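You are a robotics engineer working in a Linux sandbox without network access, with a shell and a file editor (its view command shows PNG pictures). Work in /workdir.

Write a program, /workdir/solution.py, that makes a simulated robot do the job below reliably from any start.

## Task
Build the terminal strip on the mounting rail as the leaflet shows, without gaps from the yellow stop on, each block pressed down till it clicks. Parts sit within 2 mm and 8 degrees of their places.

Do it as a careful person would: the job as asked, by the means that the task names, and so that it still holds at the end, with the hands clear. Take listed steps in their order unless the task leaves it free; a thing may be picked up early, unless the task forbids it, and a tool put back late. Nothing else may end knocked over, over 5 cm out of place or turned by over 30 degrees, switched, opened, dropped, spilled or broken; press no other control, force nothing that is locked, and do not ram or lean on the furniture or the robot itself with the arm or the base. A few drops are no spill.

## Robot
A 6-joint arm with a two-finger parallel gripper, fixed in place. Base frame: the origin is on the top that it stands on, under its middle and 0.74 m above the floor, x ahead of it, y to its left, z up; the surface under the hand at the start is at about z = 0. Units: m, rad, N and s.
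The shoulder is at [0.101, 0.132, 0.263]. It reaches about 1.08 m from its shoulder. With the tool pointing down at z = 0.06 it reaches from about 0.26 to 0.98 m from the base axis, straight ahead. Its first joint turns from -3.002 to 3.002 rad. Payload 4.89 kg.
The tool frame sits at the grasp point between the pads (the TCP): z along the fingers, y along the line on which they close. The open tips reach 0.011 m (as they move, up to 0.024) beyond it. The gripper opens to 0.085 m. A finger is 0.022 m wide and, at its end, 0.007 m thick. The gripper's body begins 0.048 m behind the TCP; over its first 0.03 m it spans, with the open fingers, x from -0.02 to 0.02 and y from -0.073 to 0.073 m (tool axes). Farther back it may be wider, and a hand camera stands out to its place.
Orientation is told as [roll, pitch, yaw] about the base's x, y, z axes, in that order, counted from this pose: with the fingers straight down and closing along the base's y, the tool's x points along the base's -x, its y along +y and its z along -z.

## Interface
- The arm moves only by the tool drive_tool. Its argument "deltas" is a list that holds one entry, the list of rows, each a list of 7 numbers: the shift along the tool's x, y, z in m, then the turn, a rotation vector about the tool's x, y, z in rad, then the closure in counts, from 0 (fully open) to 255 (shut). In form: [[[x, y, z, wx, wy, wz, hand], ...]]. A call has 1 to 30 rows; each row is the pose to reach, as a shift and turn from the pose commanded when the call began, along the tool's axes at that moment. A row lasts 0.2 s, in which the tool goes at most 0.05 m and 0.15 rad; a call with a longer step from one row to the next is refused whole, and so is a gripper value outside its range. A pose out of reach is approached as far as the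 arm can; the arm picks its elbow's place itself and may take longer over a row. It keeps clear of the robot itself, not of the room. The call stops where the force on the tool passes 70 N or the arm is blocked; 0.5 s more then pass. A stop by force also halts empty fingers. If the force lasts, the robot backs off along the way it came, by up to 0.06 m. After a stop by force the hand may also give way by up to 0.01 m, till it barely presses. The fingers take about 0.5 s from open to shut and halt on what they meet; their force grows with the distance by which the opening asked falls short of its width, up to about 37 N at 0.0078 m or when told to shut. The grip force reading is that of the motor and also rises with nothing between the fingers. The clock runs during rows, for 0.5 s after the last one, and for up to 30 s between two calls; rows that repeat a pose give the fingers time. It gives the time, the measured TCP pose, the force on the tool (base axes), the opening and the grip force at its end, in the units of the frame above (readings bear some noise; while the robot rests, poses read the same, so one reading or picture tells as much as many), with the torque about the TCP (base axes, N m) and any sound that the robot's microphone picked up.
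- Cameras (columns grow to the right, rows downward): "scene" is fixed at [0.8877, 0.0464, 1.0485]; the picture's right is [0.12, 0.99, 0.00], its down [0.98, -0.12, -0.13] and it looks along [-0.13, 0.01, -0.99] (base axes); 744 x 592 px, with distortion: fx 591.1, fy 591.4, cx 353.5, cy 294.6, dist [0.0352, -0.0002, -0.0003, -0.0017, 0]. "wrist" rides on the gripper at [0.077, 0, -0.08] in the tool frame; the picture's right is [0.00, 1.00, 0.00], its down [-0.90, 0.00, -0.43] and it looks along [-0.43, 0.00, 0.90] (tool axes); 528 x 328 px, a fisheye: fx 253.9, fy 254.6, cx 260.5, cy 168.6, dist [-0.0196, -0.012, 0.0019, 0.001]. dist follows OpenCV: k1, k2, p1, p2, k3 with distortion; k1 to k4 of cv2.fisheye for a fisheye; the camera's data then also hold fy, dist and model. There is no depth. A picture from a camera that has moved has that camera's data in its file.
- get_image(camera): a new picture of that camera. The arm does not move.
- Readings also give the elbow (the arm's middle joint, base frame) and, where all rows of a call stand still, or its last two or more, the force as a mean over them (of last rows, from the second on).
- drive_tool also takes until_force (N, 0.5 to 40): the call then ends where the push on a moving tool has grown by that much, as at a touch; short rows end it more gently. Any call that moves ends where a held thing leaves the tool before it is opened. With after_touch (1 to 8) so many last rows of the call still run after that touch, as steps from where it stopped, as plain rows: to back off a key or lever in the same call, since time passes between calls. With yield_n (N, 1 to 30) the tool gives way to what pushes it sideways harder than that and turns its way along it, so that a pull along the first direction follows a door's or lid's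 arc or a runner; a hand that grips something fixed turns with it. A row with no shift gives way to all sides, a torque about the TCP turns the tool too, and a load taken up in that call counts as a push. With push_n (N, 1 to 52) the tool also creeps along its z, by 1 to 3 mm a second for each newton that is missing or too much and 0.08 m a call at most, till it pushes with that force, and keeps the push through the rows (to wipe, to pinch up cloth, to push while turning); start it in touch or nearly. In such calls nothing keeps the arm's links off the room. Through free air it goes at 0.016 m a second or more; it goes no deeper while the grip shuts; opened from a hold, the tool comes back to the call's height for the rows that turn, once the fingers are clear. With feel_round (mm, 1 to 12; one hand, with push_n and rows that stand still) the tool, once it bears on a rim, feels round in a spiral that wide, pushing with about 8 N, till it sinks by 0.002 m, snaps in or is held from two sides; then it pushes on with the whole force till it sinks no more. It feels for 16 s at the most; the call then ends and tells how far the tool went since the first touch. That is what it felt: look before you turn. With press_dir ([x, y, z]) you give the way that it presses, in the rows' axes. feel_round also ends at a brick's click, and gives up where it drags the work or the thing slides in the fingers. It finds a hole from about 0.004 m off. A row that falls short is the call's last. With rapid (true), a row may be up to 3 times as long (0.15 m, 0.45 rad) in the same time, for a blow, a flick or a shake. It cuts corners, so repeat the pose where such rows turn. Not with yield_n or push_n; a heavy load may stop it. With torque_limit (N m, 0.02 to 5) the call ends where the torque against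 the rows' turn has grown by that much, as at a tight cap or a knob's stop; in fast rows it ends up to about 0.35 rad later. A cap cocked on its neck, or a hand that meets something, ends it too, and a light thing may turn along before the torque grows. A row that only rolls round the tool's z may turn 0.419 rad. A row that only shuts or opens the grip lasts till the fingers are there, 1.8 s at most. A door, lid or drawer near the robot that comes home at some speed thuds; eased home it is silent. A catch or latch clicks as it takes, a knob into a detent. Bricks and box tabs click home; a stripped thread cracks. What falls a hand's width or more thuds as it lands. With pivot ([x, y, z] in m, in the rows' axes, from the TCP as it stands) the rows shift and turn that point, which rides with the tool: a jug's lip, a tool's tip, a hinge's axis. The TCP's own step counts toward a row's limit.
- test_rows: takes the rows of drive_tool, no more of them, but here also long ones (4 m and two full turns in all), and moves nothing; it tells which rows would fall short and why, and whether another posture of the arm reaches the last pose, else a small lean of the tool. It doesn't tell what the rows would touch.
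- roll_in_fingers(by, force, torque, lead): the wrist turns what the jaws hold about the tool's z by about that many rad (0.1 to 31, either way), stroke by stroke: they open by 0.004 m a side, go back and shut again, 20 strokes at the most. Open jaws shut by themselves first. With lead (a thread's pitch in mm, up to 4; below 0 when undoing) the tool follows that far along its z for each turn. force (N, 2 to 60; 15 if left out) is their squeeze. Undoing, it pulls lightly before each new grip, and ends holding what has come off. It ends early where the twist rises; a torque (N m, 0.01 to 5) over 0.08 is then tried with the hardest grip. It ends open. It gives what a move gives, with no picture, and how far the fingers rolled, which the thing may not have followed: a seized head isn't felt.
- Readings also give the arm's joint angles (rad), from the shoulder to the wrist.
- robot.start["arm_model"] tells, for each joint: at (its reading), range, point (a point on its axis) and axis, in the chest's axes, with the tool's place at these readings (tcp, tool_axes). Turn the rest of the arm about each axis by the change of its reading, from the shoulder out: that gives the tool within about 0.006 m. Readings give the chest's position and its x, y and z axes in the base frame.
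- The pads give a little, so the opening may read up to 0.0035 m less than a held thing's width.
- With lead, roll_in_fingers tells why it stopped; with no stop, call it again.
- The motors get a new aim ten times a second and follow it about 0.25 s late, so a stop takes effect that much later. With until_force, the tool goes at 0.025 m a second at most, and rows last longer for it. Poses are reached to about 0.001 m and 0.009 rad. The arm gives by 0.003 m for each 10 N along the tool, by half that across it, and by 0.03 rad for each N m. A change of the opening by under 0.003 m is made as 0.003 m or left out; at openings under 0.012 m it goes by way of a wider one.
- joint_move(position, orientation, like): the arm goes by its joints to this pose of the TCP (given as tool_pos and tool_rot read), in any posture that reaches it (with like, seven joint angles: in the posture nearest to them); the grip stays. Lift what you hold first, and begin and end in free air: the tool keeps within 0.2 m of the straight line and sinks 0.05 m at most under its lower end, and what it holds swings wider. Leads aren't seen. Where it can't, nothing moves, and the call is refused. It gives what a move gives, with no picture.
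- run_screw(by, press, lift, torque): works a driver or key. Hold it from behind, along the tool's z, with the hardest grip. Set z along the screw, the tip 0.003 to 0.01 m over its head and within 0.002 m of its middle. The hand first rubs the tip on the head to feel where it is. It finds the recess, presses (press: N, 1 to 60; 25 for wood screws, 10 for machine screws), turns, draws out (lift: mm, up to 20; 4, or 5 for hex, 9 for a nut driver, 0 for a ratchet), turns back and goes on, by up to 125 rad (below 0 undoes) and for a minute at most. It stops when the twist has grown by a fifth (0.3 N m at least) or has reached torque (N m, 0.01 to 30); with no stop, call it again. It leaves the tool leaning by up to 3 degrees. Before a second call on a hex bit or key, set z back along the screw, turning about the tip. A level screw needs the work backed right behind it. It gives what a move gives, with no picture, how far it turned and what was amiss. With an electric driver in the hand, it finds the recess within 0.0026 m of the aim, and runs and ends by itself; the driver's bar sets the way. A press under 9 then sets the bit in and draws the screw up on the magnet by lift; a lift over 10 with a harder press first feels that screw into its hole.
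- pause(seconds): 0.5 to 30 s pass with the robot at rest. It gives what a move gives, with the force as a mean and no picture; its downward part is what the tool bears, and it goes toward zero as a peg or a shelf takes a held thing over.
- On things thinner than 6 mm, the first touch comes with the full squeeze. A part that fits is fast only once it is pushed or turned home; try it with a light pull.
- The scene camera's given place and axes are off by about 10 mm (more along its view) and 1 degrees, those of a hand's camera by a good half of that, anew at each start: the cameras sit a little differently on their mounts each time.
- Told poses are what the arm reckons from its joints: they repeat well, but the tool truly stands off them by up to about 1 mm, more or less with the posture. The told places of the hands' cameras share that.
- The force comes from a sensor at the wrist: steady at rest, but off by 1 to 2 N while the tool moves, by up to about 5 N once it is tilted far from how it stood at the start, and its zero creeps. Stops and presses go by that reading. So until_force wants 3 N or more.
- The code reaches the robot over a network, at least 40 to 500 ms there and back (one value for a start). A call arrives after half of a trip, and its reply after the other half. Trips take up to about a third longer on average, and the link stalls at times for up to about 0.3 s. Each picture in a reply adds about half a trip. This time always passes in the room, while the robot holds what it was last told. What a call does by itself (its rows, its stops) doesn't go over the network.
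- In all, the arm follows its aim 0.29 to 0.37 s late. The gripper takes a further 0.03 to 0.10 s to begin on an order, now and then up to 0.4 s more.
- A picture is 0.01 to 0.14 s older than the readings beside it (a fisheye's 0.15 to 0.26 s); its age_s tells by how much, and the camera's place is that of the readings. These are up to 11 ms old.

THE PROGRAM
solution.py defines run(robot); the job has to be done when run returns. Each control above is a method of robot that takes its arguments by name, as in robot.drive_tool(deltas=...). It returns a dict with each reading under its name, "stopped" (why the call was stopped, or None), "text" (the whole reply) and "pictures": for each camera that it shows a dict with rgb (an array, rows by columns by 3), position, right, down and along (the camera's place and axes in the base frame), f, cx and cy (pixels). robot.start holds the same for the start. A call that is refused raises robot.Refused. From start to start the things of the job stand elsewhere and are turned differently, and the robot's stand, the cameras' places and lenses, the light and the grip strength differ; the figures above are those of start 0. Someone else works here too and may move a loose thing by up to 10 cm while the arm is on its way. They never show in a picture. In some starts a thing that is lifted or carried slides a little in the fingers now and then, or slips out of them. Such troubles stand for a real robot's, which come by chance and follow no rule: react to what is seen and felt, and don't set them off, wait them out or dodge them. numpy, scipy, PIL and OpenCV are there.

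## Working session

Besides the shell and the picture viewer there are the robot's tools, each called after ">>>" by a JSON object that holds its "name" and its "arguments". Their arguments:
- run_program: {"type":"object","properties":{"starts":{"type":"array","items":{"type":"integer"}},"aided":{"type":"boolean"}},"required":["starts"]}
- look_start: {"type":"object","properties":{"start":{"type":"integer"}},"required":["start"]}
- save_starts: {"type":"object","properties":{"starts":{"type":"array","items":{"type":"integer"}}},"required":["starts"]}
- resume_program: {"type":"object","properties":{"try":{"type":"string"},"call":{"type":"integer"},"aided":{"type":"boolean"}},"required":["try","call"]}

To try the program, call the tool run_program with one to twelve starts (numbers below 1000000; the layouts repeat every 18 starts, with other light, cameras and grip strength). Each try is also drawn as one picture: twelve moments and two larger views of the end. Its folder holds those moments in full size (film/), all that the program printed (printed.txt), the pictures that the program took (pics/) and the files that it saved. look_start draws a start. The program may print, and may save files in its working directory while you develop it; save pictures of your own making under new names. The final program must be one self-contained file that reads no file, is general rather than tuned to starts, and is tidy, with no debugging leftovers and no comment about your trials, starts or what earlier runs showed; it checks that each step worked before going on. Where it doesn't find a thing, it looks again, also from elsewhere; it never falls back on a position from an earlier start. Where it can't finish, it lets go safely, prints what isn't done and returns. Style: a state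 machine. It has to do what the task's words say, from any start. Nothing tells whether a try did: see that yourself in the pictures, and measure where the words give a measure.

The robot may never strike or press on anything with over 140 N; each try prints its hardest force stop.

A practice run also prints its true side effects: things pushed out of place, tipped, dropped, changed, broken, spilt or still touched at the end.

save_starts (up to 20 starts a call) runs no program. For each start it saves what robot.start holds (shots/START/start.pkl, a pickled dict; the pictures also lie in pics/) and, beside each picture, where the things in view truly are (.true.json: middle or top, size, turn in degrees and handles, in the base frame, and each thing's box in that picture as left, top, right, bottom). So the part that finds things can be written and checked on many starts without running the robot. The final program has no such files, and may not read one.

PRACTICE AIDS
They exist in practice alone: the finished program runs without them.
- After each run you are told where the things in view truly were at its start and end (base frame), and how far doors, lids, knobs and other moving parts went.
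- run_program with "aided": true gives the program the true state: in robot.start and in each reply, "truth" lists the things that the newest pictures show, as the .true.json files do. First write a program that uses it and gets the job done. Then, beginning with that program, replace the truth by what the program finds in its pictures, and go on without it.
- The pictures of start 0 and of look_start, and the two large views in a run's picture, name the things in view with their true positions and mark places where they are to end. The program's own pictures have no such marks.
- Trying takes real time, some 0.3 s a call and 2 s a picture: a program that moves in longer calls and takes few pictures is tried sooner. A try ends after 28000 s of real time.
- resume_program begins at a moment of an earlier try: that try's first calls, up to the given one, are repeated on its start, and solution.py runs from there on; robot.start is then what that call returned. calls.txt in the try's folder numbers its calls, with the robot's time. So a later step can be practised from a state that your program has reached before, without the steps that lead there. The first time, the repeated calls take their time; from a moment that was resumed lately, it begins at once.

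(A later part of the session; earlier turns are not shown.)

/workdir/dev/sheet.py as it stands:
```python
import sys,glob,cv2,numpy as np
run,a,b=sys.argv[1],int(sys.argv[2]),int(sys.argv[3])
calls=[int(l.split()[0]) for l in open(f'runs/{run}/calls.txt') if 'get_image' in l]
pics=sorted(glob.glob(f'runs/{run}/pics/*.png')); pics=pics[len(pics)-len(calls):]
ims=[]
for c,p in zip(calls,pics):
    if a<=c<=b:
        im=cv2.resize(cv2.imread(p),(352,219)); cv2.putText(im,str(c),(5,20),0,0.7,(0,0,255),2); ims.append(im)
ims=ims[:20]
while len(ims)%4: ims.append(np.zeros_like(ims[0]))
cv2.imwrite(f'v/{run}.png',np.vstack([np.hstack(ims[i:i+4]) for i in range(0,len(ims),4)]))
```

View /workdir/runs/046_start516/film.png

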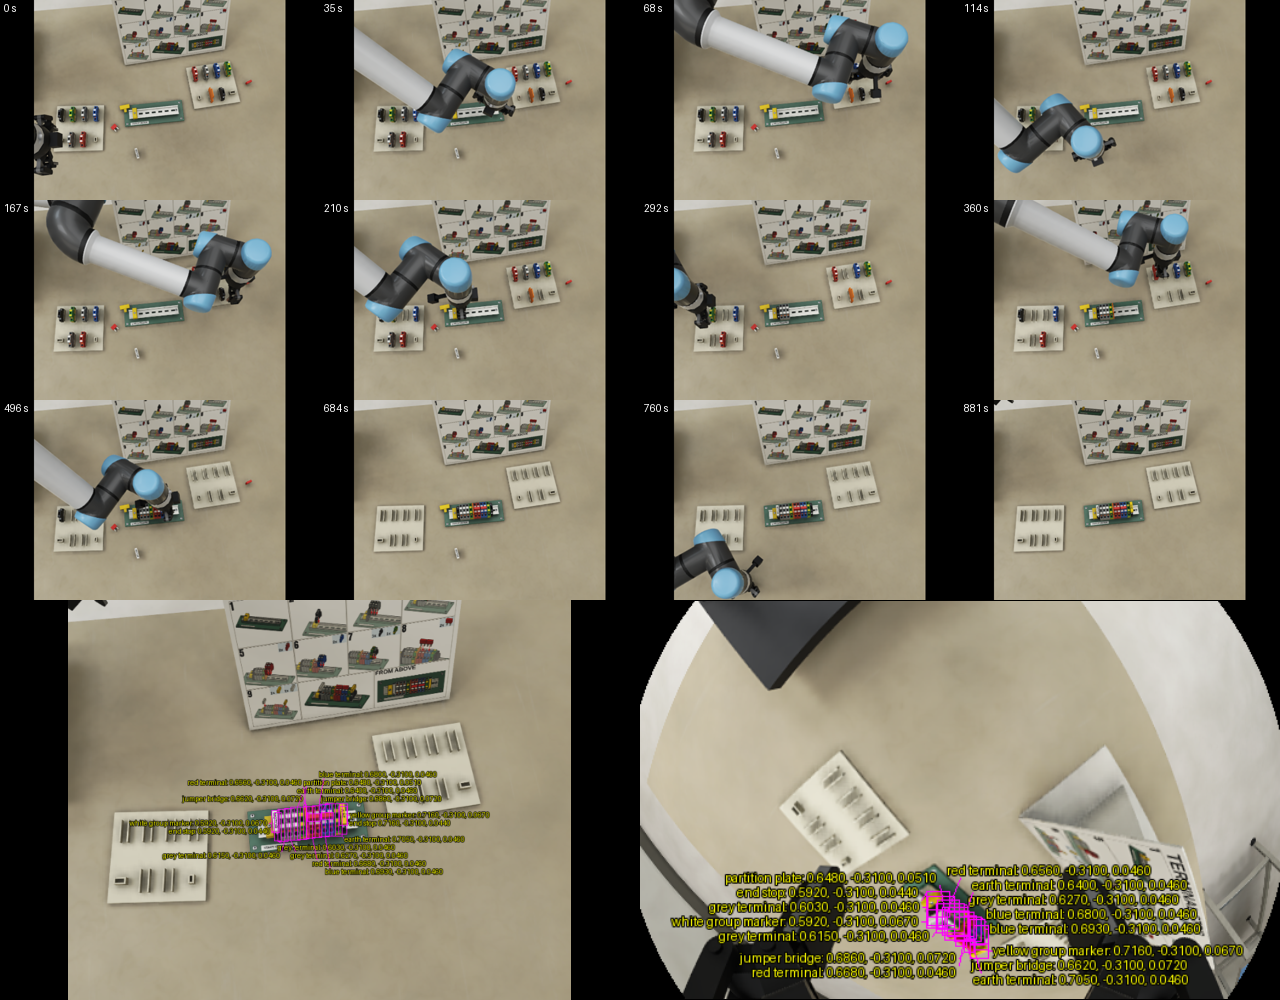

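```bash
cd /workdir && python dev/sheet.py 046_start516 395 462 && python - <<'EOF'
import glob,cv2,numpy as np
ims=[]
for d in sorted(glob.glob('runs/04[56]_*')):
    p=sorted(glob.glob(d+'/pics/*wrist.png'))[-1]
    im=cv2.imread(p)[70:270,150:380]; im=cv2.resize(im,None,fx=1.1,fy=1.1,interpolation=cv2.INTER_CUBIC); cv2.putText(im,d[-3:],(5,20),0,0.7,(0,0,255),2); ims.append(im)
cv2.imwrite('v/ends.png',np.vstack([np.hstack(ims[i:i+6]) for i in range(0,18,6)]))
EOF
for r in 045_start504 045_start508 046_start515; do echo $r; grep get_image runs/$r/calls.txt | awk '{printf "%s ", $1}'; echo; ls runs/$r/pics | grep scene.png | tr '\n' ' '; echo; done
```

```text
045_start504
1 3 5 7 9 11 14 16 18 20 22 24 26 28 30 32 34 36 38 40 42 44 51 64 71 84 91 104 111 124 131 144 151 164 173 175 177 184 197 204 217 224 237 244 257 264 277 284 298 305 315 317 324 333 335 342 351 353 361 371 373 
000_scene.png 001_scene.png 004_scene.png 
045_start508
1 3 5 7 9 11 13 15 17 19 21 23 25 27 29 31 33 35 37 39 41 43 52 54 56 63 76 83 96 103 116 123 136 143 156 163 176 183 196 203 216 223 236 243 256 263 276 283 296 303 312 314 321 330 333 340 350 352 359 368 370 
000_scene.png 001_scene.png 004_scene.png 
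046_start515
1 3 5 7 9 11 13 15 17 19 21 23 25 27 29 31 33 35 37 39 41 43 50 63 70 83 90 103 110 124 131 144 151 164 171 184 191 204 211 224 231 244 254 256 258 265 272 279 286 293 306 313 326 333 342 344 351 360 362 369 378 380 387 396 398 
000_scene.png 001_scene.png 004_scene.png 
```

View /workdir/v/046_start516.png

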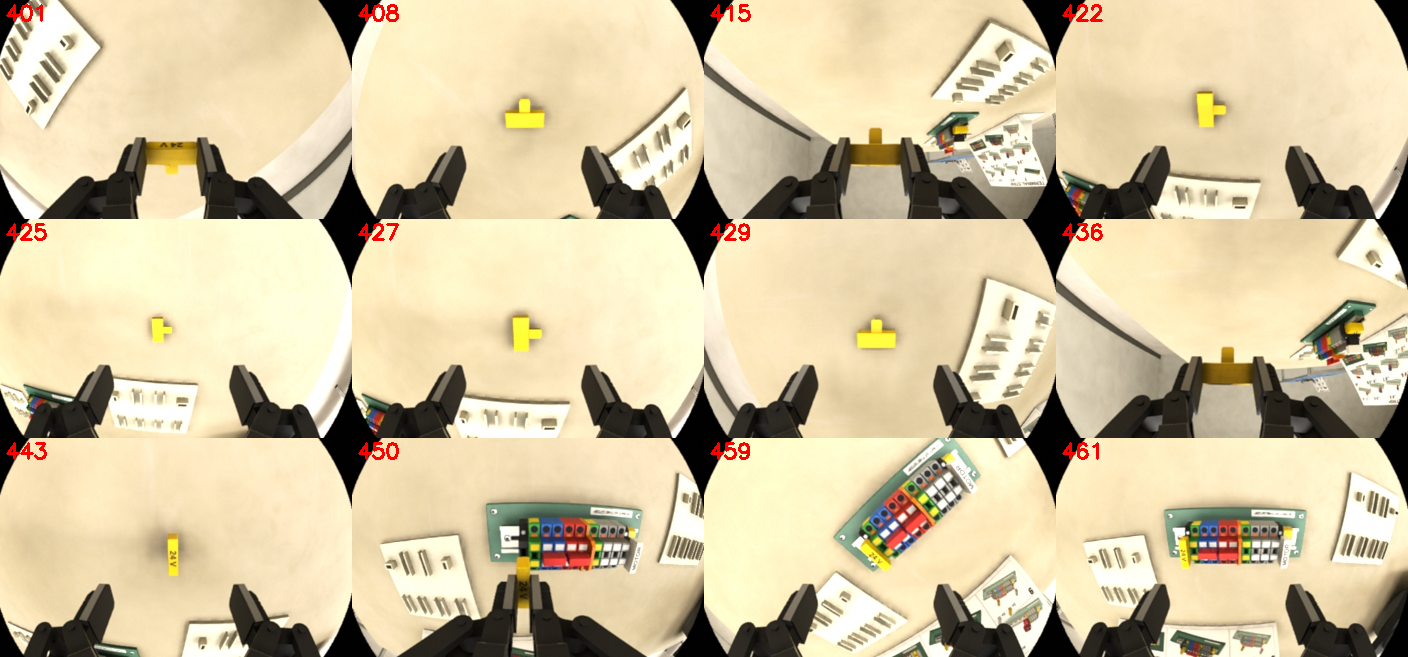

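View /workdir/v/ends.png

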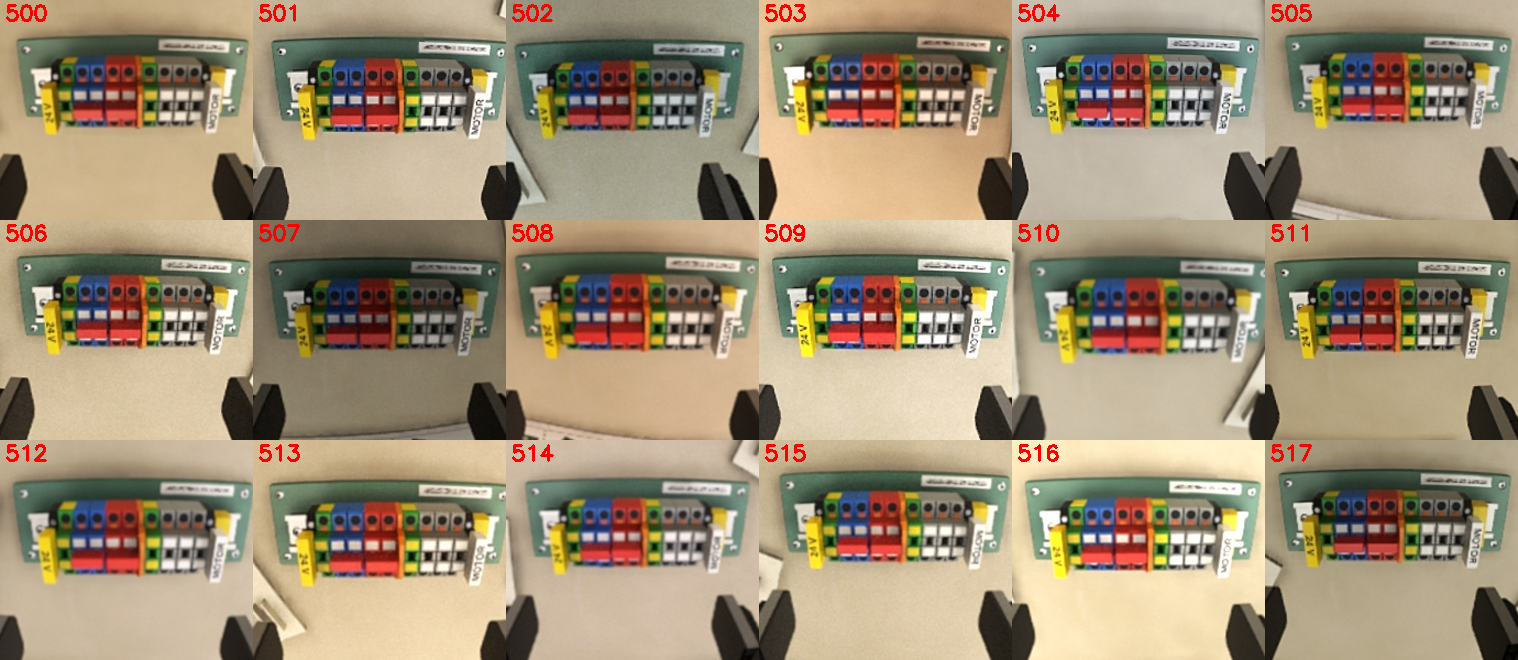

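```bash
cd /workdir && python dev/sheet.py 045_start504 164 184 && python dev/sheet.py 045_start508 43 63 && python dev/sheet.py 046_start515 244 293 && python - <<'EOF'
import cv2,numpy as np
cv2.imwrite('v/setbacks.png',np.vstack([cv2.imread(f'v/{r}.png') for r in ('045_start504','045_start508','046_start515')]))
EOF
sed -n 163,174p runs/045_start504/calls.txt; sed -n 42,53p runs/045_start508/calls.txt; sed -n 243,255p runs/046_start515/calls.txt; cmp solution.py runs/046_start517/solution.py && cp solution.py dev/final_046.py && echo kept
```

```text
163 326.4 s drive_tool
164 326.5 s get_image
165 328.5 s drive_tool
166 331.5 s drive_tool
167 332.9 s drive_tool
168 334.4 s drive_tool
169 335.9 s drive_tool
170 337.1 s drive_tool
171 338.1 s drive_tool
172 339.8 s drive_tool
173 339.9 s get_image
174 342.1 s drive_tool
42 112.2 s drive_tool
43 112.4 s get_image
44 114.4 s drive_tool
45 117.8 s drive_tool
46 119.0 s drive_tool
47 120.4 s drive_tool
48 121.8 s drive_tool
49 123.0 s drive_tool
50 124.0 s drive_tool
51 125.6 s drive_tool
52 125.8 s get_image
53 127.8 s drive_tool
243 410.6 s drive_tool
244 410.6 s get_image
245 412.5 s drive_tool
246 415.4 s drive_tool
247 416.4 s drive_tool
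248 417.6 s drive_tool
249 419.1 s drive_tool
250 419.7 s drive_tool
251 420.7 s drive_tool
252 421.6 s drive_tool
253 423.0 s drive_tool
254 423.1 s get_image
255 425.2 s drive_tool
kept
```

View /workdir/v/setbacks.png

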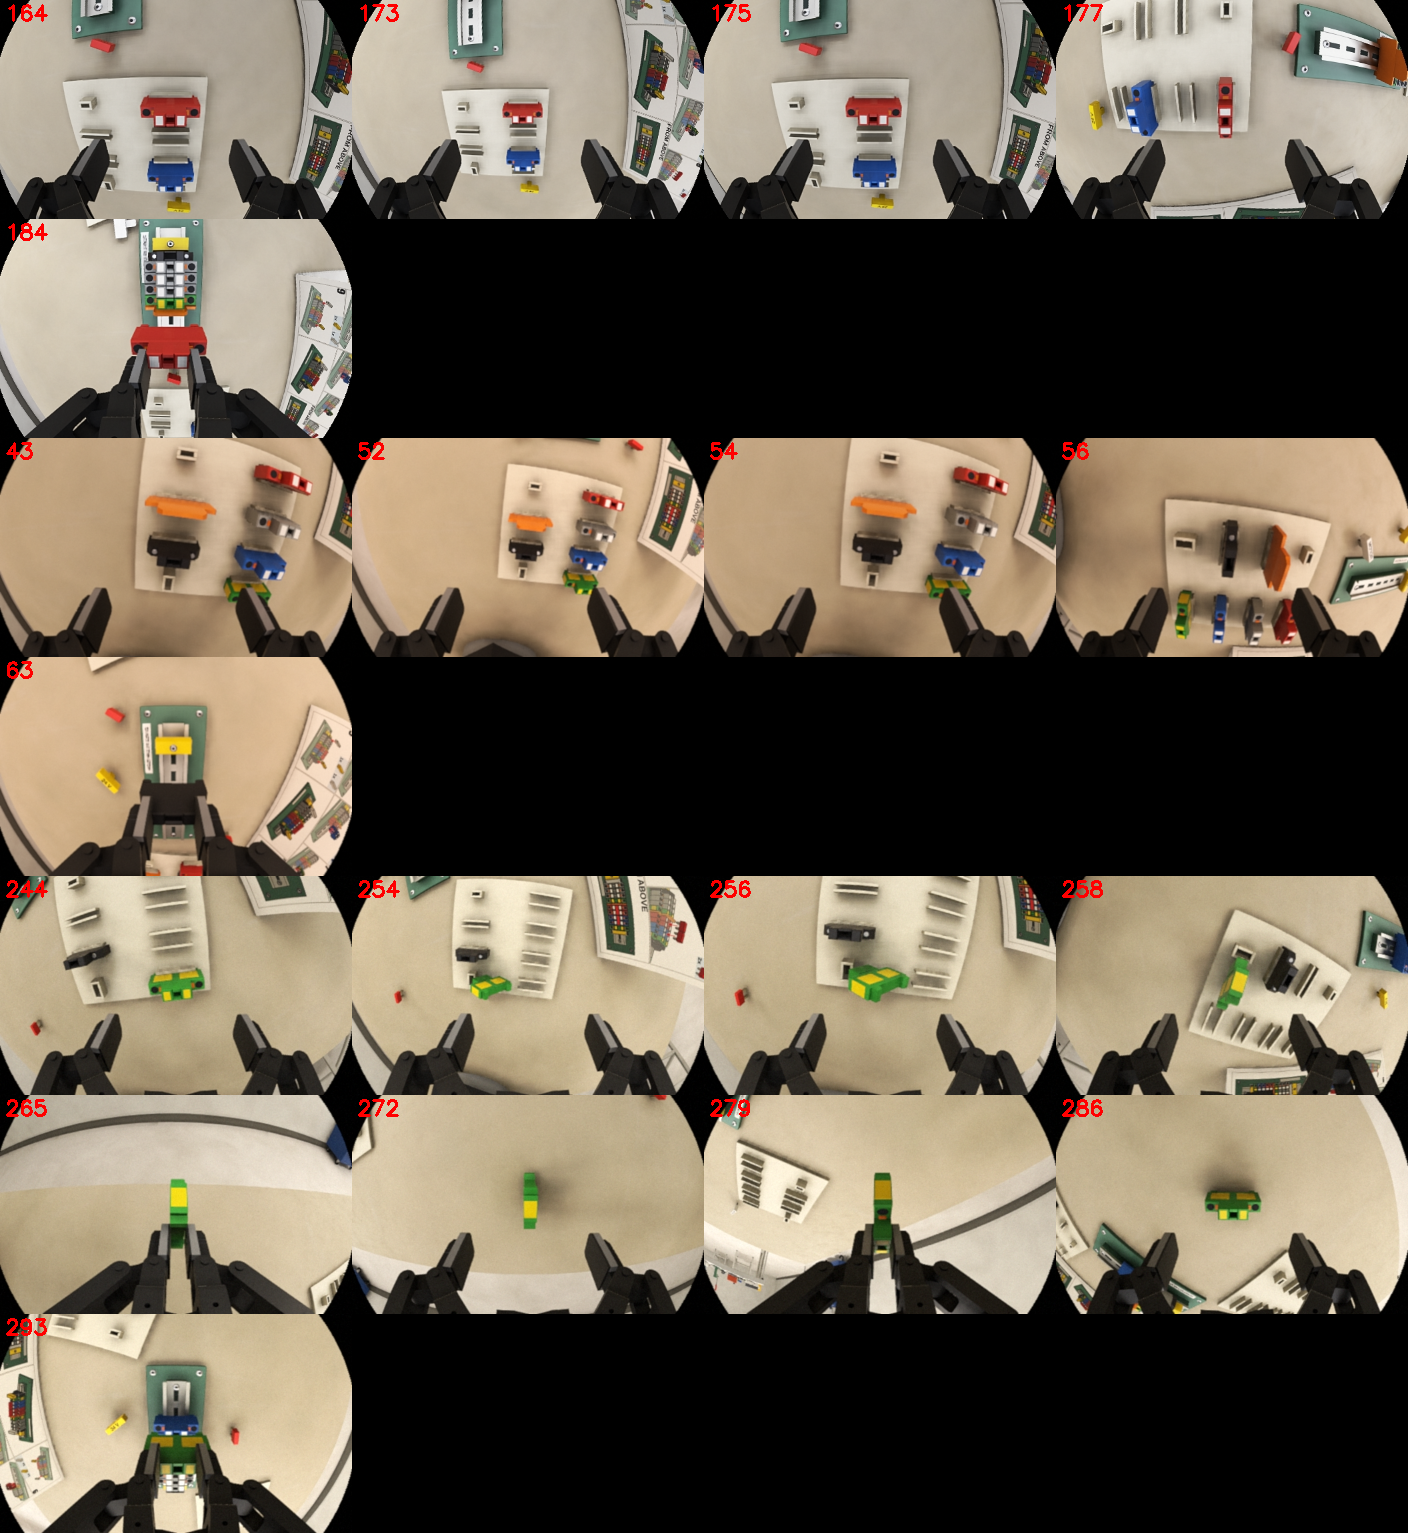

